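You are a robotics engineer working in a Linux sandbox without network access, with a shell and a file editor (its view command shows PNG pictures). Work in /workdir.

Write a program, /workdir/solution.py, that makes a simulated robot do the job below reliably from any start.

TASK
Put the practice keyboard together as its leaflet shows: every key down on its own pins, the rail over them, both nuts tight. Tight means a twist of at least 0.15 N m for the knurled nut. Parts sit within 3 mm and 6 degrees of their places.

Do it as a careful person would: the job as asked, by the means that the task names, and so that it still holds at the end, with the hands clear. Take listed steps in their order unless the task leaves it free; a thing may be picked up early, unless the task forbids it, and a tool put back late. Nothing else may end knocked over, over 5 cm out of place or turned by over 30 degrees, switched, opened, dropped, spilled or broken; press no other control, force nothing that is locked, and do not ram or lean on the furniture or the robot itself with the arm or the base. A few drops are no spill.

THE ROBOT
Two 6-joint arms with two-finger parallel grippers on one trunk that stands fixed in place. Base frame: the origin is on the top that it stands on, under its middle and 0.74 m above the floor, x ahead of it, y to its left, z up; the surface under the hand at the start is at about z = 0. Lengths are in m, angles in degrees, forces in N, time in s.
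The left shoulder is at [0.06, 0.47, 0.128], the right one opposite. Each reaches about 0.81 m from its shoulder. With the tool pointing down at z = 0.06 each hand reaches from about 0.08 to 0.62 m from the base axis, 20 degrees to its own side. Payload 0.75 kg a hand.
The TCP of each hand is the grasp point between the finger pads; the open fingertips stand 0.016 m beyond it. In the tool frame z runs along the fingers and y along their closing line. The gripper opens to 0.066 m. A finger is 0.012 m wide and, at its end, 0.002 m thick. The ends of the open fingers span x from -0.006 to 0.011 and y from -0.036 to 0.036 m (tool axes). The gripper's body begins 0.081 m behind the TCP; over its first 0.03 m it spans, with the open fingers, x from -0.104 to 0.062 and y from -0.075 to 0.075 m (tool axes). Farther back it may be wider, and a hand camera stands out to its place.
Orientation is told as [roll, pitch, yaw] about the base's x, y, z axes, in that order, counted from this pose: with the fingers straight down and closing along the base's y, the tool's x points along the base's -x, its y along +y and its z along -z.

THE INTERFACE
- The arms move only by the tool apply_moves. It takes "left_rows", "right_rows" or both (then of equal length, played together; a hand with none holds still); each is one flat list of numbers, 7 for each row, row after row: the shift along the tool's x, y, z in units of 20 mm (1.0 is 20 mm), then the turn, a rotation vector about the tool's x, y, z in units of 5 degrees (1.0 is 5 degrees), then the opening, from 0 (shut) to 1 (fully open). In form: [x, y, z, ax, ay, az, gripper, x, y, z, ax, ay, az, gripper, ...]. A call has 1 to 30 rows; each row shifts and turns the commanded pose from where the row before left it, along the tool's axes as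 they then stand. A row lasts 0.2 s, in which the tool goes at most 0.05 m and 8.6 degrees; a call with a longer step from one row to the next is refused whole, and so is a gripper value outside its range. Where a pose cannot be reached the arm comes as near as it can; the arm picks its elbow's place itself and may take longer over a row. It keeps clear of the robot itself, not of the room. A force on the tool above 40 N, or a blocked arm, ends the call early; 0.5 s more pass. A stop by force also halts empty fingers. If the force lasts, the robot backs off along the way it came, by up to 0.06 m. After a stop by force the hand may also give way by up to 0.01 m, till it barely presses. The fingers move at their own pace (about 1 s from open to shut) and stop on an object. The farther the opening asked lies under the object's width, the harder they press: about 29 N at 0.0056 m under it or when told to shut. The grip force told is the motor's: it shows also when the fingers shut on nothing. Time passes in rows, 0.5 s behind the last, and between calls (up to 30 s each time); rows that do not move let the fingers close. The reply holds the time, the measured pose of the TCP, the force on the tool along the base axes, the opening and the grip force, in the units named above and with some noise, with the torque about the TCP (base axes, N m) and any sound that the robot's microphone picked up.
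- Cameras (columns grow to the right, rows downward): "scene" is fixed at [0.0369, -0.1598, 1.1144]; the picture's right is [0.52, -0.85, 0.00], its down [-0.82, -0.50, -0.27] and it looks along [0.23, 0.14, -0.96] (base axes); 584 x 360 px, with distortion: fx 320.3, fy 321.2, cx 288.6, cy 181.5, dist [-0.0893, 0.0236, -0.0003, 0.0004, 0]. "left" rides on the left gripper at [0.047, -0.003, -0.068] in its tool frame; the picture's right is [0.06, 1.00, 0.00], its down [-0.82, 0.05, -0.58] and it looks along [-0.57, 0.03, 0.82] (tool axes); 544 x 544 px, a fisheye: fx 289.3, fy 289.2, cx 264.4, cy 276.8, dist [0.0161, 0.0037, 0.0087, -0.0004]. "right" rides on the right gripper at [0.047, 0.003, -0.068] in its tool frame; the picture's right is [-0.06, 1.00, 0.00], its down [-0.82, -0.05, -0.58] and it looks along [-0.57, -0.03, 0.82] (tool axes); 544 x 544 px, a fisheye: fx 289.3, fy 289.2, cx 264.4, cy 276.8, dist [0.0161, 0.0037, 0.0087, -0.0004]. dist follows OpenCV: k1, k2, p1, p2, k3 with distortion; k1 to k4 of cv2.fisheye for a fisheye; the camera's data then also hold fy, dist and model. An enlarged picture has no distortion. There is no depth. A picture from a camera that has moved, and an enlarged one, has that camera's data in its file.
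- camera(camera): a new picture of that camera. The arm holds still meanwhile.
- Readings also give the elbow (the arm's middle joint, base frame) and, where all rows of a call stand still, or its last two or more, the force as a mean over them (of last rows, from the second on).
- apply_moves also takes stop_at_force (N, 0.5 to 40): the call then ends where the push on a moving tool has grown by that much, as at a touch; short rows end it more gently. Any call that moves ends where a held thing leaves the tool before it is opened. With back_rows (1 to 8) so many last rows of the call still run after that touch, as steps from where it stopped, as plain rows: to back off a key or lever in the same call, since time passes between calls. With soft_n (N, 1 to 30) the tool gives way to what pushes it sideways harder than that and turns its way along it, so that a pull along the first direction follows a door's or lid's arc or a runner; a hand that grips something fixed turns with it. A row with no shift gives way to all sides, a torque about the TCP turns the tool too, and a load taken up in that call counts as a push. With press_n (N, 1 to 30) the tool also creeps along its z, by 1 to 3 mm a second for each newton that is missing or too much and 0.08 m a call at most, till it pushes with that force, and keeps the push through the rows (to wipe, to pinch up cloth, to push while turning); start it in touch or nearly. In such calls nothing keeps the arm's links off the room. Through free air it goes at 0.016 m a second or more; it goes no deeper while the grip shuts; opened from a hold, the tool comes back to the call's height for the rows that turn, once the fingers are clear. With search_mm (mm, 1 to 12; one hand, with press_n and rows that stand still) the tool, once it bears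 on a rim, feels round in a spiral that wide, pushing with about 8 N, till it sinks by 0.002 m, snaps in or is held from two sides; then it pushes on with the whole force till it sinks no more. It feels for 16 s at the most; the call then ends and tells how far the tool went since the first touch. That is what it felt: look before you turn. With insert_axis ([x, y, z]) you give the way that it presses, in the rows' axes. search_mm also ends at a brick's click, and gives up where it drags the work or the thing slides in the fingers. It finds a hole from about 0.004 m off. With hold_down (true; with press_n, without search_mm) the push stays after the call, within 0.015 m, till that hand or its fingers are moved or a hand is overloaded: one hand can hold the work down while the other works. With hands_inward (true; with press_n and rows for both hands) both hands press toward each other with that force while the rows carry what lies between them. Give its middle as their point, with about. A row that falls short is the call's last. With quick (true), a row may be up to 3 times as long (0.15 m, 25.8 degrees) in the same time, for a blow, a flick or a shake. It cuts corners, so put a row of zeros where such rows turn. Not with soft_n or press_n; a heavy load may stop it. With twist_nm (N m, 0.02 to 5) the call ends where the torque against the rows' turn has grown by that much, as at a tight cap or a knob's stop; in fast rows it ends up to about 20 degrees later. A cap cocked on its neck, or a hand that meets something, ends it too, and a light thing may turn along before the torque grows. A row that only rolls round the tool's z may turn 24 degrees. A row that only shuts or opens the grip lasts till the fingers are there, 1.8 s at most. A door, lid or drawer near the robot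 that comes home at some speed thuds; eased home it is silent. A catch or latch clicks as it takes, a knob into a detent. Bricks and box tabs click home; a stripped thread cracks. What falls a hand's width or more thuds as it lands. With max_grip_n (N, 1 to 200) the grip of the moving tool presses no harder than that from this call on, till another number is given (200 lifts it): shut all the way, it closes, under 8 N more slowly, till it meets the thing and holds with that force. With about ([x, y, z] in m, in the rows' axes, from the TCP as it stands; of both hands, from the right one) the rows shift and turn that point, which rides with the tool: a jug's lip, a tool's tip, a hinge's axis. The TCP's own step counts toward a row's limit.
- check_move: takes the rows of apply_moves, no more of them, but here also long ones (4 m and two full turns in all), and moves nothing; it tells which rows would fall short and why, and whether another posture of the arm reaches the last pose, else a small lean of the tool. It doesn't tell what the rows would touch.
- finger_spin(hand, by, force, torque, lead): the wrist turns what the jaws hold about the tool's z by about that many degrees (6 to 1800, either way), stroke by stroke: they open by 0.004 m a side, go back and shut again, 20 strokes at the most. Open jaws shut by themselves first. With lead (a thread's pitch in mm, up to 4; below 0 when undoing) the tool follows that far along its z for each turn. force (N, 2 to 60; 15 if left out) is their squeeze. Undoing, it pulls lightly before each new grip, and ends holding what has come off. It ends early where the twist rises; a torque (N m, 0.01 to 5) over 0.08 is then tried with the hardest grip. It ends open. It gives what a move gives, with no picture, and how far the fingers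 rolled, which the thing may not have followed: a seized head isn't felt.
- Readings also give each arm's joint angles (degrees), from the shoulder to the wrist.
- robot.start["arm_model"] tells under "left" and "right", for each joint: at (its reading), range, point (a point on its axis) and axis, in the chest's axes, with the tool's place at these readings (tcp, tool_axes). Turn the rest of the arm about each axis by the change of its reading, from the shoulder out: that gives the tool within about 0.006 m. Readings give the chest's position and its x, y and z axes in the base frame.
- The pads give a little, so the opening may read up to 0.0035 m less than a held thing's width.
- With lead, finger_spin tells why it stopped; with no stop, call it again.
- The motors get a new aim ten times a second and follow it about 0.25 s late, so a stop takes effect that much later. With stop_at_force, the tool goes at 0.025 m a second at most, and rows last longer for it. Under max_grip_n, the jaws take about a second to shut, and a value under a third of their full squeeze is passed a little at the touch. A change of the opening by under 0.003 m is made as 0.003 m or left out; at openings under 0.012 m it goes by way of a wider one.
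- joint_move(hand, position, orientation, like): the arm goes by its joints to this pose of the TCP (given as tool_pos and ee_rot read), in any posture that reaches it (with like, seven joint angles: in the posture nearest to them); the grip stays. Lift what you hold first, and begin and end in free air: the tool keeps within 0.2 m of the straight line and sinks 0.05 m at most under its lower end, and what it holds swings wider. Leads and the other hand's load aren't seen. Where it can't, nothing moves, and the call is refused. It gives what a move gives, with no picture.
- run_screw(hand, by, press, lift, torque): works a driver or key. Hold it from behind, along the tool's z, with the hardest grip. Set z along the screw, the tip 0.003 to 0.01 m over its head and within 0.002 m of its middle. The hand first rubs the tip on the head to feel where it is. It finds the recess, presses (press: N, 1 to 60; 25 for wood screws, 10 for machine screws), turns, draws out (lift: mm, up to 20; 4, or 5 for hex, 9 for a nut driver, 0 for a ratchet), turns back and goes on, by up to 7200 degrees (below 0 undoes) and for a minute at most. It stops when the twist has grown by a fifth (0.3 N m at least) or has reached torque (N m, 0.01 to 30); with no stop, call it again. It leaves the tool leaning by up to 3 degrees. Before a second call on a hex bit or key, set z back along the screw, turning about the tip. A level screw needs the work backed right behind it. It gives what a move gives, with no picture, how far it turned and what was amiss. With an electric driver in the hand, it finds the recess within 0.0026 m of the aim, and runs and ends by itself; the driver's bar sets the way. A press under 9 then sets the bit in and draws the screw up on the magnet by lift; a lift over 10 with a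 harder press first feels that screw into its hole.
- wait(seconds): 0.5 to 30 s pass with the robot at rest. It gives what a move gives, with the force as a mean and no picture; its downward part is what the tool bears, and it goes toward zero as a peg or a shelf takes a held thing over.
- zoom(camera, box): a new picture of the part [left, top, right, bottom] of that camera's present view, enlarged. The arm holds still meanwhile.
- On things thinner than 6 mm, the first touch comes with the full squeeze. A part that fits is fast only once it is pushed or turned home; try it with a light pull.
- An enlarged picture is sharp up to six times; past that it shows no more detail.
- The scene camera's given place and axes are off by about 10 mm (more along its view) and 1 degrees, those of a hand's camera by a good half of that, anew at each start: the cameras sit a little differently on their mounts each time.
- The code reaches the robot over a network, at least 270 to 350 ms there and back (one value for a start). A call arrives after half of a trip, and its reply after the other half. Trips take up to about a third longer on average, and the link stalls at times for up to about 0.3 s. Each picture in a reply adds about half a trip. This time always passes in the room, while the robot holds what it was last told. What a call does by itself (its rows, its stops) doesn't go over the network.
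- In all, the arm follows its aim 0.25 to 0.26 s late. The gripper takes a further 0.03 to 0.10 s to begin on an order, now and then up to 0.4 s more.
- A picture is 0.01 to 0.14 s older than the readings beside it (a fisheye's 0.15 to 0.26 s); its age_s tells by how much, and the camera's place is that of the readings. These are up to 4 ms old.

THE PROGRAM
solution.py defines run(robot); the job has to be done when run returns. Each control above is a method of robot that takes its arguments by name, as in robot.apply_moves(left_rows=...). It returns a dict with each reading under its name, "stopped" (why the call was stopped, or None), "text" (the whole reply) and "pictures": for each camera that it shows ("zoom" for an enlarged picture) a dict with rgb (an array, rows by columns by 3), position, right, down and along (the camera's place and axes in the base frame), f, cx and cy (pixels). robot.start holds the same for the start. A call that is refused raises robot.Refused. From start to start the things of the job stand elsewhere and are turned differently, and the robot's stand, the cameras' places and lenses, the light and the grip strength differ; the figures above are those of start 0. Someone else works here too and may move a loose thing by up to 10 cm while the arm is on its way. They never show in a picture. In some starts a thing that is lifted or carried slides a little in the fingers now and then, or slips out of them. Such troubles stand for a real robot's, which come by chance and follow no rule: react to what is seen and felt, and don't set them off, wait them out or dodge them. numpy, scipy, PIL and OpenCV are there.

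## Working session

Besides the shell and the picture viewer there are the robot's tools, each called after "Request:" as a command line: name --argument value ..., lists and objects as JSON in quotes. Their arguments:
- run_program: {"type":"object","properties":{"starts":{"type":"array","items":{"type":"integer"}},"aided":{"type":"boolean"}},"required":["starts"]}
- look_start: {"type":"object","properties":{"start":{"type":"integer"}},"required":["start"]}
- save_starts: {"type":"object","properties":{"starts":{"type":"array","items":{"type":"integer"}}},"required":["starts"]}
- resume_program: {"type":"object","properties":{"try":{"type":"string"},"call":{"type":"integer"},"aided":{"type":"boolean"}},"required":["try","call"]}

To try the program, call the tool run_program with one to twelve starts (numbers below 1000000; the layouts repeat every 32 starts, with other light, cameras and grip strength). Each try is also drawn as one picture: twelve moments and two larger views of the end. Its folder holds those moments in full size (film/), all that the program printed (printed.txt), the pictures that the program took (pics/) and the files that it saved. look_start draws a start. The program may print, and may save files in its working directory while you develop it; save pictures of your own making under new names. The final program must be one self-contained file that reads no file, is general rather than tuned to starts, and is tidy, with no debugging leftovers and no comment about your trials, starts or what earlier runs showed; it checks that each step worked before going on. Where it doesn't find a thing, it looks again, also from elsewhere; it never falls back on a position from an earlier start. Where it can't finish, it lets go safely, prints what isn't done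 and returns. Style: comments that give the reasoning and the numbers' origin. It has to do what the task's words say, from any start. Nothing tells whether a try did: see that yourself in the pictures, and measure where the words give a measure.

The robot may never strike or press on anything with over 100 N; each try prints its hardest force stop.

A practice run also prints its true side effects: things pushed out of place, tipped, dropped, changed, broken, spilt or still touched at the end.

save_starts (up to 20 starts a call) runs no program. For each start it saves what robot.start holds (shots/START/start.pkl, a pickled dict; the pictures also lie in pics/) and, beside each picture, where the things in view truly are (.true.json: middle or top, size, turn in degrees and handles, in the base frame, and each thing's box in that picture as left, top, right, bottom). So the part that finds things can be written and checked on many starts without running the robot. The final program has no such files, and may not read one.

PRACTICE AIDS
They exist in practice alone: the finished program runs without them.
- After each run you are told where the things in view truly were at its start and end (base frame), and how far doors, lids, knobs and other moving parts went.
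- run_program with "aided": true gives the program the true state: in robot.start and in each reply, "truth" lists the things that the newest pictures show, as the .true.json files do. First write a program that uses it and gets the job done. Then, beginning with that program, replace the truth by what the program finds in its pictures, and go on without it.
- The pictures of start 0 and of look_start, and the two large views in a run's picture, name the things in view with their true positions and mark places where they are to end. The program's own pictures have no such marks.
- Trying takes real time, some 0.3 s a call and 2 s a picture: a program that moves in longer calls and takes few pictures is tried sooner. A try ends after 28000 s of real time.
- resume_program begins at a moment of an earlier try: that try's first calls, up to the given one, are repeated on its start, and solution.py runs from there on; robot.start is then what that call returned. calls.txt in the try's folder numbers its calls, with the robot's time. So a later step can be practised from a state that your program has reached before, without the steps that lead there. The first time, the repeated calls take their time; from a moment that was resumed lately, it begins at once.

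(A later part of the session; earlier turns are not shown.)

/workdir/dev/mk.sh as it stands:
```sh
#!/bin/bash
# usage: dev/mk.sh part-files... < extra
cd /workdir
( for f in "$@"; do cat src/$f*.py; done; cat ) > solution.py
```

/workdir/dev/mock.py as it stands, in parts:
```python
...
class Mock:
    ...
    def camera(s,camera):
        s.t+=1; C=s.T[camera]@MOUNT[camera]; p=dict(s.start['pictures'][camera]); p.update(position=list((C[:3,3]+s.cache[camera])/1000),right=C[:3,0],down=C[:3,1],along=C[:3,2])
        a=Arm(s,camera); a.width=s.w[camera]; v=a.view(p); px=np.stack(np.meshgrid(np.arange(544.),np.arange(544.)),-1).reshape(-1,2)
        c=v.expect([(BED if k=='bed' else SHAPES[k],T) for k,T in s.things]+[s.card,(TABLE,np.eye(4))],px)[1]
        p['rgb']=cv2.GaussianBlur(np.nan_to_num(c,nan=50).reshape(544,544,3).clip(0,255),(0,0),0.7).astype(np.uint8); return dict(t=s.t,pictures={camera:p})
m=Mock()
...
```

Request:
run_program --starts '[32,33,34,36,38,42,43,50,55,60,61,62]' --aided true

```text
start 32: the program ran to its end; ended at 10 s after 3 calls; force stops 0; side effects: none; picture: runs/017_start32/film.png
truly, at the start (base frame, m): key bed middle [0.305, -0.025, 0.038], turned -99.0 degrees; red dot key middle [0.324, -0.293, 0.009], turned 94.0 degrees; sharp key middle [0.318, 0.201, 0.014], turned -89.0 degrees; orange dot key middle [0.319, 0.385, 0.009], turned -90.0 degrees; sharp key middle [0.268, -0.243, 0.014], turned -87.0 degrees; yellow dot key middle [0.308, 0.327, 0.009], turned -101.0 degrees; green dot key middle [0.299, -0.454, 0.009], turned -93.0 degrees; sharp key middle [0.354, -0.505, 0.014], turned 100.0 degrees; teal dot key middle [0.333, 0.15, 0.009], turned -87.0 degrees; sharp key middle [0.4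, 0.461, 0.014], turned -106.0 degrees; blue dot key middle [0.32, -0.193, 0.009], turned -90.0 degrees; sharp key middle [0.354, -0.339, 0.014], turned -87.0 degrees; purple dot key middle [0.28, -0.387, 0.009], turned -84.0 degrees; pink dot key middle [0.292, 0.255, 0.009], turned -82.0 degrees; key stop rail middle [0.475, 0.265, 0.006], turned -90.0 degrees; knurled nut middle [0.571, -0.351, 0.007], turned 68.0 degrees
truly, at the end (base frame, m): key bed middle [0.305, -0.025, 0.038], turned -99.0 degrees; red dot key middle [0.324, -0.293, 0.009], turned 94.0 degrees; sharp key middle [0.318, 0.201, 0.014], turned -89.0 degrees; orange dot key middle [0.319, 0.385, 0.009], turned -90.0 degrees; sharp key middle [0.268, -0.243, 0.014], turned -87.0 degrees; yellow dot key middle [0.308, 0.327, 0.009], turned -101.0 degrees; green dot key middle [0.299, -0.454, 0.009], turned -93.0 degrees; sharp key middle [0.354, -0.505, 0.014], turned 100.0 degrees; teal dot key middle [0.333, 0.15, 0.009], turned -87.0 degrees; sharp key middle [0.4, 0.461, 0.014], turned -106.0 degrees; blue dot key middle [0.32, -0.193, 0.009], turned -90.0 degrees; sharp key middle [0.354, -0.339, 0.014], turned -87.0 degrees; purple dot key middle [0.28, -0.387, 0.009], turned -84.0 degrees; pink dot key middle [0.292, 0.255, 0.009], turned -82.0 degrees; key stop rail middle [0.475, 0.265, 0.006], turned -90.0 degrees; knurled nut middle [0.571, -0.351, 0.007], turned 68.0 degrees
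Traceback (most recent call last):
  File "solution.py", line 1547, in run
    try: _run(robot)
         ~~~~^^^^^^^
  File "solution.py", line 1495, in run
    job.prepare()
    ~~~~~~~~~~~^^
  File "solution.py", line 986, in prepare
    views = self.survey(lanes)
  File "solution.py", line 980, in survey
    views.append(arm.look())
                 ~~~~~~~~^^
  File "solution.py", line 1519, in _look
    LOG.append(dict(tag=TAG[0],side=self.side,q=v.q,pic={k:x for k,x in p.items() if k!='rgb'},width=self.width,errors=self.errors.copy(),fits=[],truth=r.get('truth'),t=r['t']))
                                                                                                                                                                         ~^^^^^
KeyError: 't'

cpu 0

start 33: the program ran to its end; ended at 9 s after 3 calls; force stops 0; side effects: none; picture: runs/017_start33/film.png
truly, at the start (base frame, m): key bed middle [0.243, -0.01, 0.038], turned -179.0 degrees; red dot key middle [0.301, -0.297, 0.009], turned -86.0 degrees; sharp key middle [0.304, 0.205, 0.014], turned -84.0 degrees; orange dot key middle [0.284, 0.391, 0.009], turned -85.0 degrees; sharp key middle [0.35, -0.217, 0.014], turned -87.0 degrees; yellow dot key middle [0.3, 0.473, 0.009], turned 85.0 degrees; green dot key middle [0.299, -0.456, 0.009], turned -91.0 degrees; sharp key middle [0.441, -0.514, 0.014], turned 94.0 degrees; teal dot key middle [0.32, 0.143, 0.009], turned -90.0 degrees; sharp key middle [0.346, 0.325, 0.014], turned -72.0 degrees; blue dot key middle [0.304, -0.167, 0.009], turned -94.0 degrees; sharp key middle [0.469, -0.255, 0.014], turned 1.0 degrees; purple dot key middle [0.411, -0.395, 0.009], turned -91.0 degrees; pink dot key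 middle [0.241, 0.26, 0.009], turned -86.0 degrees; key stop rail middle [0.453, 0.303, 0.006], turned -89.0 degrees; knurled nut middle [0.468, -0.041, 0.007], turned -78.0 degrees
truly, at the end (base frame, m): key bed middle [0.243, -0.01, 0.038], turned -179.0 degrees; red dot key middle [0.301, -0.297, 0.009], turned -86.0 degrees; sharp key middle [0.304, 0.205, 0.014], turned -84.0 degrees; orange dot key middle [0.284, 0.391, 0.009], turned -85.0 degrees; sharp key middle [0.35, -0.217, 0.014], turned -87.0 degrees; yellow dot key middle [0.3, 0.473, 0.009], turned 85.0 degrees; green dot key middle [0.299, -0.456, 0.009], turned -91.0 degrees; sharp key middle [0.441, -0.514, 0.014], turned 94.0 degrees; teal dot key middle [0.32, 0.143, 0.009], turned -90.0 degrees; sharp key middle [0.346, 0.325, 0.014], turned -72.0 degrees; blue dot key middle [0.304, -0.167, 0.009], turned -94.0 degrees; sharp key middle [0.469, -0.255, 0.014], turned 1.0 degrees; purple dot key middle [0.411, -0.395, 0.009], turned -91.0 degrees; pink dot key middle [0.241, 0.26, 0.009], turned -86.0 degrees; key stop rail middle [0.453, 0.303, 0.006], turned -89.0 degrees; knurled nut middle [0.468, -0.041, 0.007], turned -78.0 degrees
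Traceback (most recent call last):
  File "solution.py", line 1547, in run
    try: _run(robot)
         ~~~~^^^^^^^
  File "solution.py", line 1495, in run
    job.prepare()
    ~~~~~~~~~~~^^
  File "solution.py", line 986, in prepare
    views = self.survey(lanes)
  File "solution.py", line 980, in survey
    views.append(arm.look())
                 ~~~~~~~~^^
  File "solution.py", line 1519, in _look
    LOG.append(dict(tag=TAG[0],side=self.side,q=v.q,pic={k:x for k,x in p.items() if k!='rgb'},width=self.width,errors=self.errors.copy(),fits=[],truth=r.get('truth'),t=r['t']))
                                                                                                                                                                         ~^^^^^
KeyError: 't'

cpu 1

start 34: the program ran to its end; ended at 7 s after 3 calls; force stops 0; side effects: none; picture: runs/017_start34/film.png
truly, at the start (base frame, m): key bed middle [0.317, -0.204, 0.038], turned -89.0 degrees; red dot key middle [0.314, -0.487, 0.009], turned -86.0 degrees; sharp key middle [0.339, -0.007, 0.014], turned -92.0 degrees; orange dot key middle [0.423, 0.245, 0.009], turned -112.0 degrees; sharp key middle [0.321, -0.415, 0.014], turned -84.0 degrees; yellow dot key middle [0.253, 0.089, 0.009], turned -86.0 degrees; green dot key middle [0.342, -0.645, 0.009], turned -91.0 degrees; sharp key middle [0.387, -0.697, 0.014], turned -83.0 degrees; teal dot key middle [0.317, -0.048, 0.009], turned -93.0 degrees; sharp key middle [0.461, 0.114, 0.014], turned -99.0 degrees; blue dot key middle [0.282, -0.372, 0.009], turned -90.0 degrees; sharp key middle [0.323, -0.533, 0.014], turned -93.0 degrees; purple dot key middle [0.256, -0.588, 0.009], turned -84.0 degrees; pink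 dot key middle [0.302, 0.034, 0.009], turned -91.0 degrees; key stop rail middle [0.571, 0.038, 0.006], turned 11.0 degrees; knurled nut middle [0.471, -0.554, 0.007], turned -155.0 degrees
truly, at the end (base frame, m): key bed middle [0.317, -0.204, 0.038], turned -89.0 degrees; red dot key middle [0.314, -0.487, 0.009], turned -86.0 degrees; sharp key middle [0.339, -0.007, 0.014], turned -92.0 degrees; orange dot key middle [0.423, 0.245, 0.009], turned -112.0 degrees; sharp key middle [0.321, -0.415, 0.014], turned -84.0 degrees; yellow dot key middle [0.253, 0.089, 0.009], turned -86.0 degrees; green dot key middle [0.342, -0.645, 0.009], turned -91.0 degrees; sharp key middle [0.387, -0.697, 0.014], turned -83.0 degrees; teal dot key middle [0.317, -0.048, 0.009], turned -93.0 degrees; sharp key middle [0.461, 0.114, 0.014], turned -99.0 degrees; blue dot key middle [0.282, -0.372, 0.009], turned -90.0 degrees; sharp key middle [0.323, -0.533, 0.014], turned -93.0 degrees; purple dot key middle [0.256, -0.588, 0.009], turned -84.0 degrees; pink dot key middle [0.302, 0.034, 0.009], turned -91.0 degrees; key stop rail middle [0.571, 0.038, 0.006], turned 11.0 degrees; knurled nut middle [0.471, -0.554, 0.007], turned -155.0 degrees
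Traceback (most recent call last):
  File "solution.py", line 1547, in run
    try: _run(robot)
         ~~~~^^^^^^^
  File "solution.py", line 1495, in run
    job.prepare()
    ~~~~~~~~~~~^^
  File "solution.py", line 986, in prepare
    views = self.survey(lanes)
  File "solution.py", line 980, in survey
    views.append(arm.look())
                 ~~~~~~~~^^
  File "solution.py", line 1519, in _look
    LOG.append(dict(tag=TAG[0],side=self.side,q=v.q,pic={k:x for k,x in p.items() if k!='rgb'},width=self.width,errors=self.errors.copy(),fits=[],truth=r.get('truth'),t=r['t']))
                                                                                                                                                                         ~^^^^^
KeyError: 't'

cpu 0

start 36: the program ran to its end; ended at 10 s after 3 calls; force stops 0; side effects: none; picture: runs/017_start36/film.png
truly, at the start (base frame, m): key bed middle [0.313, -0.02, 0.038], turned -92.0 degrees; red dot key middle [0.32, -0.278, 0.009], turned -90.0 degrees; sharp key middle [0.363, 0.197, 0.014], turned -90.0 degrees; orange dot key middle [0.344, 0.424, 0.009], turned 93.0 degrees; sharp key middle [0.331, -0.239, 0.014], turned -88.0 degrees; yellow dot key middle [0.311, 0.291, 0.009], turned -89.0 degrees; green dot key middle [0.33, -0.441, 0.009], turned -86.0 degrees; sharp key middle [0.36, -0.488, 0.014], turned -93.0 degrees; teal dot key middle [0.233, 0.156, 0.009], turned -88.0 degrees; sharp key middle [0.32, 0.343, 0.014], turned -94.0 degrees; blue dot key middle [0.274, -0.195, 0.009], turned -85.0 degrees; sharp key middle [0.39, -0.326, 0.014], turned -95.0 degrees; purple dot key middle [0.304, -0.384, 0.009], turned -97.0 degrees; pink dot key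 middle [0.295, 0.239, 0.009], turned -88.0 degrees; key stop rail middle [0.56, 0.31, 0.006], turned -134.0 degrees; knurled nut middle [0.479, -0.199, 0.007], turned 2.0 degrees
truly, at the end (base frame, m): key bed middle [0.313, -0.02, 0.038], turned -92.0 degrees; red dot key middle [0.32, -0.278, 0.009], turned -90.0 degrees; sharp key middle [0.363, 0.197, 0.014], turned -90.0 degrees; orange dot key middle [0.344, 0.424, 0.009], turned 93.0 degrees; sharp key middle [0.331, -0.239, 0.014], turned -88.0 degrees; yellow dot key middle [0.311, 0.291, 0.009], turned -89.0 degrees; green dot key middle [0.33, -0.441, 0.009], turned -86.0 degrees; sharp key middle [0.36, -0.488, 0.014], turned -93.0 degrees; teal dot key middle [0.233, 0.156, 0.009], turned -88.0 degrees; sharp key middle [0.32, 0.343, 0.014], turned -94.0 degrees; blue dot key middle [0.274, -0.195, 0.009], turned -85.0 degrees; sharp key middle [0.39, -0.326, 0.014], turned -95.0 degrees; purple dot key middle [0.304, -0.384, 0.009], turned -97.0 degrees; pink dot key middle [0.295, 0.239, 0.009], turned -88.0 degrees; key stop rail middle [0.56, 0.31, 0.006], turned -134.0 degrees; knurled nut middle [0.479, -0.199, 0.007], turned 2.0 degrees
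Traceback (most recent call last):
  File "solution.py", line 1547, in run
    try: _run(robot)
         ~~~~^^^^^^^
  File "solution.py", line 1495, in run
    job.prepare()
    ~~~~~~~~~~~^^
  File "solution.py", line 986, in prepare
    views = self.survey(lanes)
  File "solution.py", line 980, in survey
    views.append(arm.look())
                 ~~~~~~~~^^
  File "solution.py", line 1519, in _look
    LOG.append(dict(tag=TAG[0],side=self.side,q=v.q,pic={k:x for k,x in p.items() if k!='rgb'},width=self.width,errors=self.errors.copy(),fits=[],truth=r.get('truth'),t=r['t']))
                                                                                                                                                                         ~^^^^^
KeyError: 't'

cpu 1

start 38: the program ran to its end; ended at 7 s after 3 calls; force stops 0; side effects: none; picture: runs/017_start38/film.png
truly, at the start (base frame, m): key bed middle [0.302, -0.147, 0.038], turned -86.0 degrees; red dot key middle [0.272, -0.398, 0.009], turned -93.0 degrees; sharp key middle [0.266, 0.109, 0.014], turned -91.0 degrees; orange dot key middle [0.148, 0.296, 0.009], turned -50.0 degrees; sharp key middle [0.327, -0.358, 0.014], turned -90.0 degrees; yellow dot key middle [0.311, 0.19, 0.009], turned -92.0 degrees; green dot key middle [0.32, -0.54, 0.009], turned -90.0 degrees; sharp key middle [0.326, -0.595, 0.014], turned -86.0 degrees; teal dot key middle [0.31, 0.047, 0.009], turned 91.0 degrees; sharp key middle [0.373, 0.281, 0.014], turned -71.0 degrees; blue dot key middle [0.278, -0.304, 0.009], turned -89.0 degrees; sharp key middle [0.319, -0.437, 0.014], turned -89.0 degrees; purple dot key middle [0.291, -0.494, 0.009], turned -89.0 degrees; pink dot key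 middle [0.307, 0.147, 0.009], turned -90.0 degrees; key stop rail middle [0.557, 0.262, 0.006], turned -80.0 degrees; knurled nut middle [0.465, -0.178, 0.007], turned -65.0 degrees
truly, at the end (base frame, m): key bed middle [0.302, -0.147, 0.038], turned -86.0 degrees; red dot key middle [0.272, -0.398, 0.009], turned -93.0 degrees; sharp key middle [0.266, 0.109, 0.014], turned -91.0 degrees; orange dot key middle [0.148, 0.296, 0.009], turned -50.0 degrees; sharp key middle [0.327, -0.358, 0.014], turned -90.0 degrees; yellow dot key middle [0.311, 0.19, 0.009], turned -92.0 degrees; green dot key middle [0.32, -0.54, 0.009], turned -90.0 degrees; sharp key middle [0.326, -0.595, 0.014], turned -86.0 degrees; teal dot key middle [0.31, 0.047, 0.009], turned 91.0 degrees; sharp key middle [0.373, 0.281, 0.014], turned -71.0 degrees; blue dot key middle [0.278, -0.304, 0.009], turned -89.0 degrees; sharp key middle [0.319, -0.437, 0.014], turned -89.0 degrees; purple dot key middle [0.291, -0.494, 0.009], turned -89.0 degrees; pink dot key middle [0.307, 0.147, 0.009], turned -90.0 degrees; key stop rail middle [0.557, 0.262, 0.006], turned -80.0 degrees; knurled nut middle [0.465, -0.178, 0.007], turned -65.0 degrees
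Traceback (most recent call last):
  File "solution.py", line 1547, in run
    try: _run(robot)
         ~~~~^^^^^^^
  File "solution.py", line 1495, in run
    job.prepare()
    ~~~~~~~~~~~^^
  File "solution.py", line 986, in prepare
    views = self.survey(lanes)
  File "solution.py", line 980, in survey
    views.append(arm.look())
                 ~~~~~~~~^^
  File "solution.py", line 1519, in _look
    LOG.append(dict(tag=TAG[0],side=self.side,q=v.q,pic={k:x for k,x in p.items() if k!='rgb'},width=self.width,errors=self.errors.copy(),fits=[],truth=r.get('truth'),t=r['t']))
                                                                                                                                                                         ~^^^^^
KeyError: 't'

cpu 1

start 42: the program ran to its end; ended at 10 s after 3 calls; force stops 0; side effects: none; picture: runs/017_start42/film.png
truly, at the start (base frame, m): key bed middle [0.272, -0.031, 0.038], turned -177.0 degrees; red dot key middle [0.319, -0.303, 0.009], turned -96.0 degrees; sharp key middle [0.375, 0.185, 0.014], turned -82.0 degrees; orange dot key middle [0.378, 0.459, 0.009], turned -93.0 degrees; sharp key middle [0.291, -0.255, 0.014], turned -89.0 degrees; yellow dot key middle [0.285, 0.274, 0.009], turned -92.0 degrees; green dot key middle [0.292, -0.432, 0.009], turned -91.0 degrees; sharp key middle [0.321, -0.487, 0.014], turned -95.0 degrees; teal dot key middle [0.364, 0.137, 0.009], turned -91.0 degrees; sharp key middle [0.542, 0.379, 0.014], turned -172.0 degrees; blue dot key middle [0.295, -0.2, 0.009], turned -94.0 degrees; sharp key middle [0.562, -0.422, 0.014], turned -166.0 degrees; purple dot key middle [0.295, -0.378, 0.009], turned 83.0 degrees; pink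 dot key middle [0.303, 0.233, 0.009], turned -90.0 degrees; key stop rail middle [0.355, 0.387, 0.006], turned -5.0 degrees; knurled nut middle [0.589, -0.255, 0.007], turned -148.0 degrees
truly, at the end (base frame, m): key bed middle [0.272, -0.031, 0.038], turned -177.0 degrees; red dot key middle [0.319, -0.303, 0.009], turned -96.0 degrees; sharp key middle [0.375, 0.185, 0.014], turned -82.0 degrees; orange dot key middle [0.378, 0.459, 0.009], turned -93.0 degrees; sharp key middle [0.291, -0.255, 0.014], turned -89.0 degrees; yellow dot key middle [0.285, 0.274, 0.009], turned -92.0 degrees; green dot key middle [0.292, -0.432, 0.009], turned -91.0 degrees; sharp key middle [0.321, -0.487, 0.014], turned -95.0 degrees; teal dot key middle [0.364, 0.137, 0.009], turned -91.0 degrees; sharp key middle [0.542, 0.379, 0.014], turned -172.0 degrees; blue dot key middle [0.295, -0.2, 0.009], turned -94.0 degrees; sharp key middle [0.562, -0.422, 0.014], turned -166.0 degrees; purple dot key middle [0.295, -0.378, 0.009], turned 83.0 degrees; pink dot key middle [0.303, 0.233, 0.009], turned -90.0 degrees; key stop rail middle [0.355, 0.387, 0.006], turned -5.0 degrees; knurled nut middle [0.461, -0.225, 0.007], turned -25.0 degrees
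Traceback (most recent call last):
  File "solution.py", line 1547, in run
    try: _run(robot)
         ~~~~^^^^^^^
  File "solution.py", line 1495, in run
    job.prepare()
    ~~~~~~~~~~~^^
  File "solution.py", line 986, in prepare
    views = self.survey(lanes)
  File "solution.py", line 980, in survey
    views.append(arm.look())
                 ~~~~~~~~^^
  File "solution.py", line 1519, in _look
    LOG.append(dict(tag=TAG[0],side=self.side,q=v.q,pic={k:x for k,x in p.items() if k!='rgb'},width=self.width,errors=self.errors.copy(),fits=[],truth=r.get('truth'),t=r['t']))
                                                                                                                                                                         ~^^^^^
KeyError: 't'

cpu 1

start 43: the program ran to its end; ended at 7 s after 3 calls; force stops 0; side effects: none; picture: runs/017_start43/film.png
truly, at the start (base frame, m): key bed middle [0.3, -0.233, 0.038], turned -3.0 degrees; red dot key middle [0.305, -0.488, 0.009], turned -86.0 degrees; sharp key middle [0.331, -0.01, 0.014], turned -92.0 degrees; orange dot key middle [0.292, 0.196, 0.009], turned 84.0 degrees; sharp key middle [0.345, -0.442, 0.014], turned -90.0 degrees; yellow dot key middle [0.3, 0.083, 0.009], turned -90.0 degrees; green dot key middle [0.254, -0.638, 0.009], turned -89.0 degrees; sharp key middle [0.378, -0.688, 0.014], turned -102.0 degrees; teal dot key middle [0.299, -0.053, 0.009], turned -88.0 degrees; sharp key middle [0.454, 0.143, 0.014], turned -92.0 degrees; blue dot key middle [0.324, -0.404, 0.009], turned -93.0 degrees; sharp key middle [0.328, -0.534, 0.014], turned -88.0 degrees; purple dot key middle [0.264, -0.578, 0.009], turned -94.0 degrees; pink dot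 key middle [0.281, 0.033, 0.009], turned 93.0 degrees; key stop rail middle [0.467, -0.031, 0.006], turned -90.0 degrees; knurled nut middle [0.478, -0.555, 0.007], turned -73.0 degrees
truly, at the end (base frame, m): key bed middle [0.3, -0.233, 0.038], turned -3.0 degrees; red dot key middle [0.305, -0.488, 0.009], turned -86.0 degrees; sharp key middle [0.331, -0.01, 0.014], turned -92.0 degrees; orange dot key middle [0.292, 0.196, 0.009], turned 84.0 degrees; sharp key middle [0.345, -0.442, 0.014], turned -90.0 degrees; yellow dot key middle [0.3, 0.083, 0.009], turned -90.0 degrees; green dot key middle [0.254, -0.638, 0.009], turned -89.0 degrees; sharp key middle [0.378, -0.688, 0.014], turned -102.0 degrees; teal dot key middle [0.299, -0.053, 0.009], turned -88.0 degrees; sharp key middle [0.454, 0.143, 0.014], turned -92.0 degrees; blue dot key middle [0.324, -0.404, 0.009], turned -93.0 degrees; sharp key middle [0.328, -0.534, 0.014], turned -88.0 degrees; purple dot key middle [0.264, -0.578, 0.009], turned -94.0 degrees; pink dot key middle [0.281, 0.033, 0.009], turned 93.0 degrees; key stop rail middle [0.467, -0.031, 0.006], turned -90.0 degrees; knurled nut middle [0.478, -0.555, 0.007], turned -73.0 degrees
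Traceback (most recent call last):
  File "solution.py", line 1547, in run
    try: _run(robot)
         ~~~~^^^^^^^
  File "solution.py", line 1495, in run
    job.prepare()
    ~~~~~~~~~~~^^
  File "solution.py", line 986, in prepare
    views = self.survey(lanes)
  File "solution.py", line 980, in survey
    views.append(arm.look())
                 ~~~~~~~~^^
  File "solution.py", line 1519, in _look
    LOG.append(dict(tag=TAG[0],side=self.side,q=v.q,pic={k:x for k,x in p.items() if k!='rgb'},width=self.width,errors=self.errors.copy(),fits=[],truth=r.get('truth'),t=r['t']))
                                                                                                                                                                         ~^^^^^
KeyError: 't'

cpu 1

start 50: the program ran to its end; ended at 10 s after 3 calls; force stops 0; side effects: none; picture: runs/017_start50/film.png
truly, at the start (base frame, m): key bed middle [0.286, -0.122, 0.038], turned -89.0 degrees; red dot key middle [0.311, -0.393, 0.009], turned -90.0 degrees; sharp key middle [0.272, 0.083, 0.014], turned -86.0 degrees; orange dot key middle [0.214, 0.337, 0.009], turned -73.0 degrees; sharp key middle [0.269, -0.337, 0.014], turned -96.0 degrees; yellow dot key middle [0.326, 0.222, 0.009], turned -97.0 degrees; green dot key middle [0.289, -0.535, 0.009], turned -89.0 degrees; sharp key middle [0.254, -0.587, 0.014], turned -77.0 degrees; teal dot key middle [0.298, 0.039, 0.009], turned -88.0 degrees; sharp key middle [0.603, 0.176, 0.014], turned 34.0 degrees; blue dot key middle [0.311, -0.288, 0.009], turned -90.0 degrees; sharp key middle [0.277, -0.465, 0.014], turned -62.0 degrees; purple dot key middle [0.522, -0.518, 0.009], turned 35.0 degrees; pink dot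 key middle [0.293, 0.148, 0.009], turned -79.0 degrees; key stop rail middle [0.477, 0.171, 0.006], turned -91.0 degrees; knurled nut middle [0.571, -0.387, 0.007], turned 102.0 degrees
truly, at the end (base frame, m): key bed middle [0.286, -0.122, 0.038], turned -89.0 degrees; red dot key middle [0.311, -0.393, 0.009], turned -90.0 degrees; sharp key middle [0.272, 0.083, 0.014], turned -86.0 degrees; orange dot key middle [0.214, 0.337, 0.009], turned -73.0 degrees; sharp key middle [0.269, -0.337, 0.014], turned -96.0 degrees; yellow dot key middle [0.326, 0.222, 0.009], turned -97.0 degrees; green dot key middle [0.289, -0.535, 0.009], turned -89.0 degrees; sharp key middle [0.254, -0.587, 0.014], turned -77.0 degrees; teal dot key middle [0.298, 0.039, 0.009], turned -88.0 degrees; sharp key middle [0.603, 0.176, 0.014], turned 34.0 degrees; blue dot key middle [0.311, -0.288, 0.009], turned -90.0 degrees; sharp key middle [0.277, -0.465, 0.014], turned -62.0 degrees; purple dot key middle [0.522, -0.518, 0.009], turned 35.0 degrees; pink dot key middle [0.293, 0.148, 0.009], turned -79.0 degrees; key stop rail middle [0.477, 0.171, 0.006], turned -91.0 degrees; knurled nut middle [0.571, -0.387, 0.007], turned 102.0 degrees
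Traceback (most recent call last):
  File "solution.py", line 1547, in run
    try: _run(robot)
         ~~~~^^^^^^^
  File "solution.py", line 1495, in run
    job.prepare()
    ~~~~~~~~~~~^^
  File "solution.py", line 986, in prepare
    views = self.survey(lanes)
  File "solution.py", line 980, in survey
    views.append(arm.look())
                 ~~~~~~~~^^
  File "solution.py", line 1519, in _look
    LOG.append(dict(tag=TAG[0],side=self.side,q=v.q,pic={k:x for k,x in p.items() if k!='rgb'},width=self.width,errors=self.errors.copy(),fits=[],truth=r.get('truth'),t=r['t']))
                                                                                                                                                                         ~^^^^^
KeyError: 't'

cpu 1

start 55: the program ran to its end; ended at 7 s after 3 calls; force stops 0; side effects: none; picture: runs/017_start55/film.png
truly, at the start (base frame, m): key bed middle [0.298, -0.128, 0.038], turned -99.0 degrees; red dot key middle [0.398, -0.389, 0.009], turned 85.0 degrees; sharp key middle [0.466, 0.008, 0.014], turned -1.0 degrees; orange dot key middle [0.101, 0.268, 0.009], turned -115.0 degrees; sharp key middle [0.371, -0.345, 0.014], turned -90.0 degrees; yellow dot key middle [0.25, 0.179, 0.009], turned -92.0 degrees; green dot key middle [0.352, -0.539, 0.009], turned -89.0 degrees; sharp key middle [0.33, -0.589, 0.014], turned -91.0 degrees; teal dot key middle [0.279, 0.074, 0.009], turned -85.0 degrees; sharp key middle [0.336, 0.287, 0.014], turned -115.0 degrees; blue dot key middle [0.298, -0.306, 0.009], turned -92.0 degrees; sharp key middle [0.332, -0.433, 0.014], turned -87.0 degrees; purple dot key middle [0.321, -0.486, 0.009], turned -95.0 degrees; pink dot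 key middle [0.344, 0.128, 0.009], turned -87.0 degrees; key stop rail middle [0.565, 0.233, 0.006], turned -98.0 degrees; knurled nut middle [0.471, -0.123, 0.007], turned -169.0 degrees
truly, at the end (base frame, m): key bed middle [0.298, -0.128, 0.038], turned -99.0 degrees; red dot key middle [0.398, -0.389, 0.009], turned 85.0 degrees; sharp key middle [0.466, 0.008, 0.014], turned -1.0 degrees; orange dot key middle [0.101, 0.268, 0.009], turned -115.0 degrees; sharp key middle [0.371, -0.345, 0.014], turned -90.0 degrees; yellow dot key middle [0.25, 0.179, 0.009], turned -92.0 degrees; green dot key middle [0.352, -0.539, 0.009], turned -89.0 degrees; sharp key middle [0.33, -0.589, 0.014], turned -91.0 degrees; teal dot key middle [0.279, 0.074, 0.009], turned -85.0 degrees; sharp key middle [0.336, 0.287, 0.014], turned -115.0 degrees; blue dot key middle [0.298, -0.306, 0.009], turned -92.0 degrees; sharp key middle [0.332, -0.433, 0.014], turned -87.0 degrees; purple dot key middle [0.321, -0.486, 0.009], turned -95.0 degrees; pink dot key middle [0.344, 0.128, 0.009], turned -87.0 degrees; key stop rail middle [0.565, 0.233, 0.006], turned -98.0 degrees; knurled nut middle [0.471, -0.123, 0.007], turned -169.0 degrees
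Traceback (most recent call last):
  File "solution.py", line 1547, in run
    try: _run(robot)
         ~~~~^^^^^^^
  File "solution.py", line 1495, in run
    job.prepare()
    ~~~~~~~~~~~^^
  File "solution.py", line 986, in prepare
    views = self.survey(lanes)
  File "solution.py", line 980, in survey
    views.append(arm.look())
                 ~~~~~~~~^^
  File "solution.py", line 1519, in _look
    LOG.append(dict(tag=TAG[0],side=self.side,q=v.q,pic={k:x for k,x in p.items() if k!='rgb'},width=self.width,errors=self.errors.copy(),fits=[],truth=r.get('truth'),t=r['t']))
                                                                                                                                                                         ~^^^^^
KeyError: 't'

cpu 1

start 60: the program ran to its end; ended at 9 s after 3 calls; force stops 0; side effects: none; picture: runs/017_start60/film.png
truly, at the start (base frame, m): key bed middle [0.323, -0.017, 0.038], turned -8.0 degrees; red dot key middle [0.272, -0.3, 0.009], turned -82.0 degrees; sharp key middle [0.336, 0.202, 0.014], turned -87.0 degrees; orange dot key middle [0.402, 0.455, 0.009], turned -98.0 degrees; sharp key middle [0.284, -0.245, 0.014], turned 86.0 degrees; yellow dot key middle [0.215, 0.3, 0.009], turned -90.0 degrees; green dot key middle [0.332, -0.435, 0.009], turned -92.0 degrees; sharp key middle [0.322, -0.476, 0.014], turned -88.0 degrees; teal dot key middle [0.306, 0.15, 0.009], turned -88.0 degrees; sharp key middle [0.333, 0.377, 0.014], turned -86.0 degrees; blue dot key middle [0.328, -0.195, 0.009], turned -95.0 degrees; sharp key middle [0.583, -0.354, 0.014], turned -174.0 degrees; purple dot key middle [0.288, -0.373, 0.009], turned -99.0 degrees; pink dot key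 middle [0.234, 0.248, 0.009], turned -95.0 degrees; key stop rail middle [0.468, 0.257, 0.006], turned -95.0 degrees; knurled nut middle [0.418, -0.253, 0.007], turned 28.0 degrees
truly, at the end (base frame, m): key bed middle [0.323, -0.017, 0.038], turned -8.0 degrees; red dot key middle [0.272, -0.3, 0.009], turned -82.0 degrees; sharp key middle [0.336, 0.202, 0.014], turned -87.0 degrees; orange dot key middle [0.402, 0.455, 0.009], turned -98.0 degrees; sharp key middle [0.284, -0.245, 0.014], turned 86.0 degrees; yellow dot key middle [0.215, 0.3, 0.009], turned -90.0 degrees; green dot key middle [0.332, -0.435, 0.009], turned -92.0 degrees; sharp key middle [0.322, -0.476, 0.014], turned -88.0 degrees; teal dot key middle [0.306, 0.15, 0.009], turned -88.0 degrees; sharp key middle [0.333, 0.377, 0.014], turned -86.0 degrees; blue dot key middle [0.328, -0.195, 0.009], turned -95.0 degrees; sharp key middle [0.583, -0.354, 0.014], turned -174.0 degrees; purple dot key middle [0.288, -0.373, 0.009], turned -99.0 degrees; pink dot key middle [0.234, 0.248, 0.009], turned -95.0 degrees; key stop rail middle [0.468, 0.257, 0.006], turned -95.0 degrees; knurled nut middle [0.418, -0.253, 0.007], turned 28.0 degrees
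Traceback (most recent call last):
  File "solution.py", line 1547, in run
    try: _run(robot)
         ~~~~^^^^^^^
  File "solution.py", line 1495, in run
    job.prepare()
    ~~~~~~~~~~~^^
  File "solution.py", line 986, in prepare
    views = self.survey(lanes)
  File "solution.py", line 980, in survey
    views.append(arm.look())
                 ~~~~~~~~^^
  File "solution.py", line 1519, in _look
    LOG.append(dict(tag=TAG[0],side=self.side,q=v.q,pic={k:x for k,x in p.items() if k!='rgb'},width=self.width,errors=self.errors.copy(),fits=[],truth=r.get('truth'),t=r['t']))
                                                                                                                                                                         ~^^^^^
KeyError: 't'

cpu 1

start 61: the program ran to its end; ended at 9 s after 3 calls; force stops 0; side effects: none; picture: runs/017_start61/film.png
truly, at the start (base frame, m): key bed middle [0.247, -0.041, 0.038], turned 89.0 degrees; red dot key middle [0.22, -0.237, 0.009], turned -88.0 degrees; sharp key middle [0.35, 0.198, 0.014], turned -89.0 degrees; orange dot key middle [0.331, 0.433, 0.009], turned -116.0 degrees; sharp key middle [0.577, -0.378, 0.014], turned 72.0 degrees; yellow dot key middle [0.468, -0.015, 0.009], turned 1.0 degrees; green dot key middle [0.309, -0.445, 0.009], turned 91.0 degrees; sharp key middle [0.342, -0.487, 0.014], turned -87.0 degrees; teal dot key middle [0.318, 0.145, 0.009], turned -83.0 degrees; sharp key middle [0.279, 0.336, 0.014], turned -79.0 degrees; blue dot key middle [0.339, -0.192, 0.009], turned -90.0 degrees; sharp key middle [0.221, -0.322, 0.014], turned -80.0 degrees; purple dot key middle [0.294, -0.386, 0.009], turned -80.0 degrees; pink dot key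 middle [0.302, 0.252, 0.009], turned -95.0 degrees; key stop rail middle [0.482, 0.226, 0.006], turned -87.0 degrees; knurled nut middle [0.415, -0.118, 0.007], turned -21.0 degrees
truly, at the end (base frame, m): key bed middle [0.247, -0.041, 0.038], turned 89.0 degrees; red dot key middle [0.22, -0.237, 0.009], turned -88.0 degrees; sharp key middle [0.35, 0.198, 0.014], turned -89.0 degrees; orange dot key middle [0.331, 0.433, 0.009], turned -116.0 degrees; sharp key middle [0.577, -0.378, 0.014], turned 72.0 degrees; yellow dot key middle [0.468, -0.015, 0.009], turned 1.0 degrees; green dot key middle [0.309, -0.445, 0.009], turned 91.0 degrees; sharp key middle [0.342, -0.487, 0.014], turned -87.0 degrees; teal dot key middle [0.318, 0.145, 0.009], turned -83.0 degrees; sharp key middle [0.279, 0.336, 0.014], turned -79.0 degrees; blue dot key middle [0.339, -0.192, 0.009], turned -90.0 degrees; sharp key middle [0.221, -0.322, 0.014], turned -80.0 degrees; purple dot key middle [0.294, -0.386, 0.009], turned -80.0 degrees; pink dot key middle [0.302, 0.252, 0.009], turned -95.0 degrees; key stop rail middle [0.482, 0.226, 0.006], turned -87.0 degrees; knurled nut middle [0.415, -0.118, 0.007], turned -21.0 degrees
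Traceback (most recent call last):
  File "solution.py", line 1547, in run
    try: _run(robot)
         ~~~~^^^^^^^
  File "solution.py", line 1495, in run
    job.prepare()
    ~~~~~~~~~~~^^
  File "solution.py", line 986, in prepare
    views = self.survey(lanes)
  File "solution.py", line 980, in survey
    views.append(arm.look())
                 ~~~~~~~~^^
  File "solution.py", line 1519, in _look
    LOG.append(dict(tag=TAG[0],side=self.side,q=v.q,pic={k:x for k,x in p.items() if k!='rgb'},width=self.width,errors=self.errors.copy(),fits=[],truth=r.get('truth'),t=r['t']))
                                                                                                                                                                         ~^^^^^
KeyError: 't'

cpu 1

start 62: the program ran to its end; ended at 7 s after 3 calls; force stops 0; side effects: none; picture: runs/017_start62/film.png
truly, at the start (base frame, m): key bed middle [0.335, -0.224, 0.038], turned -89.0 degrees; red dot key middle [0.338, -0.479, 0.009], turned -91.0 degrees; sharp key middle [0.345, -0.008, 0.014], turned -90.0 degrees; orange dot key middle [0.451, 0.22, 0.009], turned -96.0 degrees; sharp key middle [0.323, -0.439, 0.014], turned -89.0 degrees; yellow dot key middle [0.31, 0.076, 0.009], turned -91.0 degrees; green dot key middle [0.249, -0.628, 0.009], turned -88.0 degrees; sharp key middle [0.318, -0.692, 0.014], turned 91.0 degrees; teal dot key middle [0.3, -0.05, 0.009], turned -94.0 degrees; sharp key middle [0.307, 0.149, 0.014], turned -93.0 degrees; blue dot key middle [0.29, -0.389, 0.009], turned -82.0 degrees; sharp key middle [0.346, -0.538, 0.014], turned -88.0 degrees; purple dot key middle [0.248, -0.58, 0.009], turned -90.0 degrees; pink dot key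 middle [0.305, 0.03, 0.009], turned -88.0 degrees; key stop rail middle [0.587, 0.076, 0.006], turned -166.0 degrees; knurled nut middle [0.542, -0.578, 0.007], turned 76.0 degrees
truly, at the end (base frame, m): key bed middle [0.335, -0.224, 0.038], turned -89.0 degrees; red dot key middle [0.338, -0.479, 0.009], turned -91.0 degrees; sharp key middle [0.345, -0.008, 0.014], turned -90.0 degrees; orange dot key middle [0.451, 0.22, 0.009], turned -96.0 degrees; sharp key middle [0.323, -0.439, 0.014], turned -89.0 degrees; yellow dot key middle [0.31, 0.076, 0.009], turned -91.0 degrees; green dot key middle [0.249, -0.628, 0.009], turned -88.0 degrees; sharp key middle [0.318, -0.692, 0.014], turned 91.0 degrees; teal dot key middle [0.3, -0.05, 0.009], turned -94.0 degrees; sharp key middle [0.307, 0.149, 0.014], turned -93.0 degrees; blue dot key middle [0.29, -0.389, 0.009], turned -82.0 degrees; sharp key middle [0.346, -0.538, 0.014], turned -88.0 degrees; purple dot key middle [0.248, -0.58, 0.009], turned -90.0 degrees; pink dot key middle [0.305, 0.03, 0.009], turned -88.0 degrees; key stop rail middle [0.587, 0.076, 0.006], turned -166.0 degrees; knurled nut middle [0.542, -0.578, 0.007], turned 76.0 degrees
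Traceback (most recent call last):
  File "solution.py", line 1547, in run
    try: _run(robot)
         ~~~~^^^^^^^
  File "solution.py", line 1495, in run
    job.prepare()
    ~~~~~~~~~~~^^
  File "solution.py", line 986, in prepare
    views = self.survey(lanes)
  File "solution.py", line 980, in survey
    views.append(arm.look())
                 ~~~~~~~~^^
  File "solution.py", line 1519, in _look
    LOG.append(dict(tag=TAG[0],side=self.side,q=v.q,pic={k:x for k,x in p.items() if k!='rgb'},width=self.width,errors=self.errors.copy(),fits=[],truth=r.get('truth'),t=r['t']))
                                                                                                                                                                         ~^^^^^
KeyError: 't'

cpu 1
```

```bash
cd /workdir; sed -i "s/,truth=r.get('truth'),t=r\['t'\]))/,truth=r.get('truth'),t=self.reply.get('t')))/" dev/x2.py; sed -i 's/return dict(t=s.t,pictures={camera:p})/return dict(pictures={camera:p})/' dev/mock.py; grep -n "def true_pose" -A12 dev/lib.py; (cat dev/x2.py; echo "STEPS=STEPS[:1]; Job.__init__=(lambda self,robot: (Table.__init__(self,[Arm(robot,side) for side in SIGN],NOTES+['sharp']*5+['rail','nut','nut']),setattr(self,'hold',None),setattr(self,'troubles',0)) and None)") | dev/mk.sh 1 2 3 4 5 6 7 8
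```

```text
57:def true_pose(g,k):
58-    n=k['name'].split()[0]; c=np.array(k['centre'])*1000; T=g['flat'](c[0],c[1],k['yaw'])
59-    if n in g['NOTES']: return n,T@g['shift'](g['PIN_X'][n]-g['HEAD_X'][n],6)
60-    if n=='sharp': return n,T@g['shift'](0,-20)
61-    if n=='knurled': return 'nut',T
62-    if 'bed' in k['name']: return 'bed',T
63-    if 'rail' in k['name']: return 'rail',T@g['turn']('z',90)
64-    return None,T
```

Request:
run_program --starts '[32]' --aided true

```text
start 32: the program ran to its end; ended at 353 s after 112 calls; force stops 0; side effects: none; picture: runs/018_start32/film.png
truly, at the start (base frame, m): key bed middle [0.305, -0.025, 0.038], turned -99.0 degrees; red dot key middle [0.324, -0.293, 0.009], turned 94.0 degrees; sharp key middle [0.318, 0.201, 0.014], turned -89.0 degrees; orange dot key middle [0.319, 0.385, 0.009], turned -90.0 degrees; sharp key middle [0.268, -0.243, 0.014], turned -87.0 degrees; yellow dot key middle [0.308, 0.327, 0.009], turned -101.0 degrees; green dot key middle [0.299, -0.454, 0.009], turned -93.0 degrees; sharp key middle [0.354, -0.505, 0.014], turned 100.0 degrees; teal dot key middle [0.333, 0.15, 0.009], turned -87.0 degrees; sharp key middle [0.4, 0.461, 0.014], turned -106.0 degrees; blue dot key middle [0.32, -0.193, 0.009], turned -90.0 degrees; sharp key middle [0.354, -0.339, 0.014], turned -87.0 degrees; purple dot key middle [0.28, -0.387, 0.009], turned -84.0 degrees; pink dot key middle [0.292, 0.255, 0.009], turned -82.0 degrees; key stop rail middle [0.475, 0.265, 0.006], turned -90.0 degrees; knurled nut middle [0.571, -0.351, 0.007], turned 68.0 degrees
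truly, at the end (base frame, m): key bed middle [0.305, -0.025, 0.038], turned -99.0 degrees; red dot key middle [0.321, 0.056, 0.033], turned -98.0 degrees; sharp key middle [0.318, 0.201, 0.014], turned -89.0 degrees; orange dot key middle [0.319, 0.385, 0.009], turned -90.0 degrees; sharp key middle [0.268, -0.243, 0.014], turned -87.0 degrees; yellow dot key middle [0.308, 0.327, 0.009], turned -101.0 degrees; green dot key middle [0.299, -0.454, 0.009], turned -93.0 degrees; sharp key middle [0.354, -0.505, 0.014], turned 100.0 degrees; teal dot key middle [0.333, 0.15, 0.009], turned -87.0 degrees; sharp key middle [0.4, 0.461, 0.014], turned -106.0 degrees; blue dot key middle [0.32, -0.193, 0.009], turned -90.0 degrees; sharp key middle [0.354, -0.339, 0.014], turned -87.0 degrees; purple dot key middle [0.28, -0.387, 0.009], turned -84.0 degrees; pink dot key middle [0.292, 0.255, 0.009], turned -82.0 degrees; key stop rail middle [0.475, 0.265, 0.006], turned -90.0 degrees; knurled nut middle [0.571, -0.351, 0.007], turned 68.0 degrees
The keyboard is together and both nuts are tight. @ 41
cpu 78
```

```bash
cd /workdir; cat runs/018_start32/log.txt
```

```text
cal 18 [0.28 0.36 0.5  0.19 0.14 0.06] [304.64 -20.07] -97.6816475890974
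  found blue 2.61 0.93 [ 326.93 -189.89   -1.37] -89 0 err 5
  found red 2.45 0.97 [ 320.72 -293.53   -0.02] 95 0 err 5
  found yellow 2.35 0.88 [306.17 325.18   1.73] -100 0 err 8
  found purple 2.34 0.87 [ 289.94 -386.92   -1.11] -83 0 err 6
  found teal 2.32 0.65 [335.21 156.11   0.8 ] -86 0 err 5
  found green 2.06 0.71 [ 309.49 -444.28    0.06] -92 0 err 7
  found orange 2.02 0.62 [317.81 389.92   1.34] -89 0 err 9
  found pink 1.86 0.71 [292.61 260.21   1.2 ] -81 0 err 7
  found sharp 1.43 0.81 [ 249.93 -240.2    -1.33] -86 0 err 5
  found sharp 1.19 0.65 [ 337.37 -335.46   -1.61] -86 0 err 6
  found sharp 1.13 0.73 [371.5  471.64  -1.11] -105 0 err 11
  found sharp 1.10 0.49 [293.68 204.32  -0.21] -88 0 err 6
  found sharp 1.06 0.69 [ 378.14 -496.21    0.41] 101 0 err 7
  found rail 1.41 0.93 [468.99 272.28  -0.69] 1 0 err 9
  found nut 1.61 0.98 [ 464.13 -248.52   -0.8 ] 0 0 err 148
  found nut 1.37 0.96 [ 574.76 -343.08    0.62] 0 0 err 9
red right -18/90/0/0 (array([139.63,  57.01]), -15) t 144.3
  sight 30 0.99 [-0.82 -0.31 -1.06 -0.38  0.   -0.02] 0.96
  sight 31 1.00 [-0.05  0.01 -0.34 -0.03  0.01 -0.02] 0.70
  down -0.7 1.5 1.2
  width 12.2 13
  held 32 1.00 1 [-0.3   1.61  0.52  0.1  -0.    0.4 ]
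  held 33 0.96 1 [ 0.11 -0.08 -0.08  0.06  0.03 -0.08]
red left -18/90/0/0 goal t 254.6
  sight 34 1.00 [-0.18 -2.21 -0.62 -0.2   0.    0.07] 0.97
  sight 35 1.00 [-0.09 -0.25 -0.4   0.09 -0.01  0.  ] 0.70
  down -0.8 0.0 0.3
  width 12.2 13
  held 36 0.95 1 [-0.13 -0.2   1.3  -0.03 -0.03 -0.3 ]
  held 37 0.79 3 [-0.02  0.05  0.3  -0.17 -0.    0.06]
  bed 37 ['0.74'] [ 0.62 -0.49  0.22  0.01  0.13  0.05]
  held 38 0.85 1 [-0.03 -0.01 -0.19  0.11 -0.01  0.05]
  bed 38 ['0.65'] [ 0.29 -0.15  0.01  0.02  0.14 -0.03]
  settled [ 0.25 -0.26 28.11] ([0.321, 0.055, 0.063], 0, -98.0)
  held 39 0.92 1 [-0.02 -0.    0.01 -0.09 -0.01  0.06]
  bed 39 ['0.64'] [-0.16  0.05  0.04  0.03  0.15 -0.05]
  off [ 0.02 -0.03  9.99 -0.15 -0.01  0.25] [0.3, -0.7, 2.9] ([0.321, 0.056, 0.045], 0, -98.0)
  bed 40 ['0.67'] [-0.05 -0.    0.1   0.16  0.19  0.13]
  SEATED 40 0.99 [-0.38  0.37 -1.45 -0.66 -0.02  0.07] ([0.321, 0.056, 0.033], 0, -98.0)
The keyboard is together and both nuts are tight.
```

```bash
cd /workdir; cat dev/x2.py | dev/mk.sh 1 2 3 4 5 6 7 8; tail -3 solution.py | cut -c1-100
```

```text
    try: _run(robot)
    except Exception: builtins.print(traceback.format_exc()[-900:])
    finally: pickle.dump(LOG,open('log.pkl','wb')); pickle.dump(STATES,open('states.pkl','wb')); bui
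```

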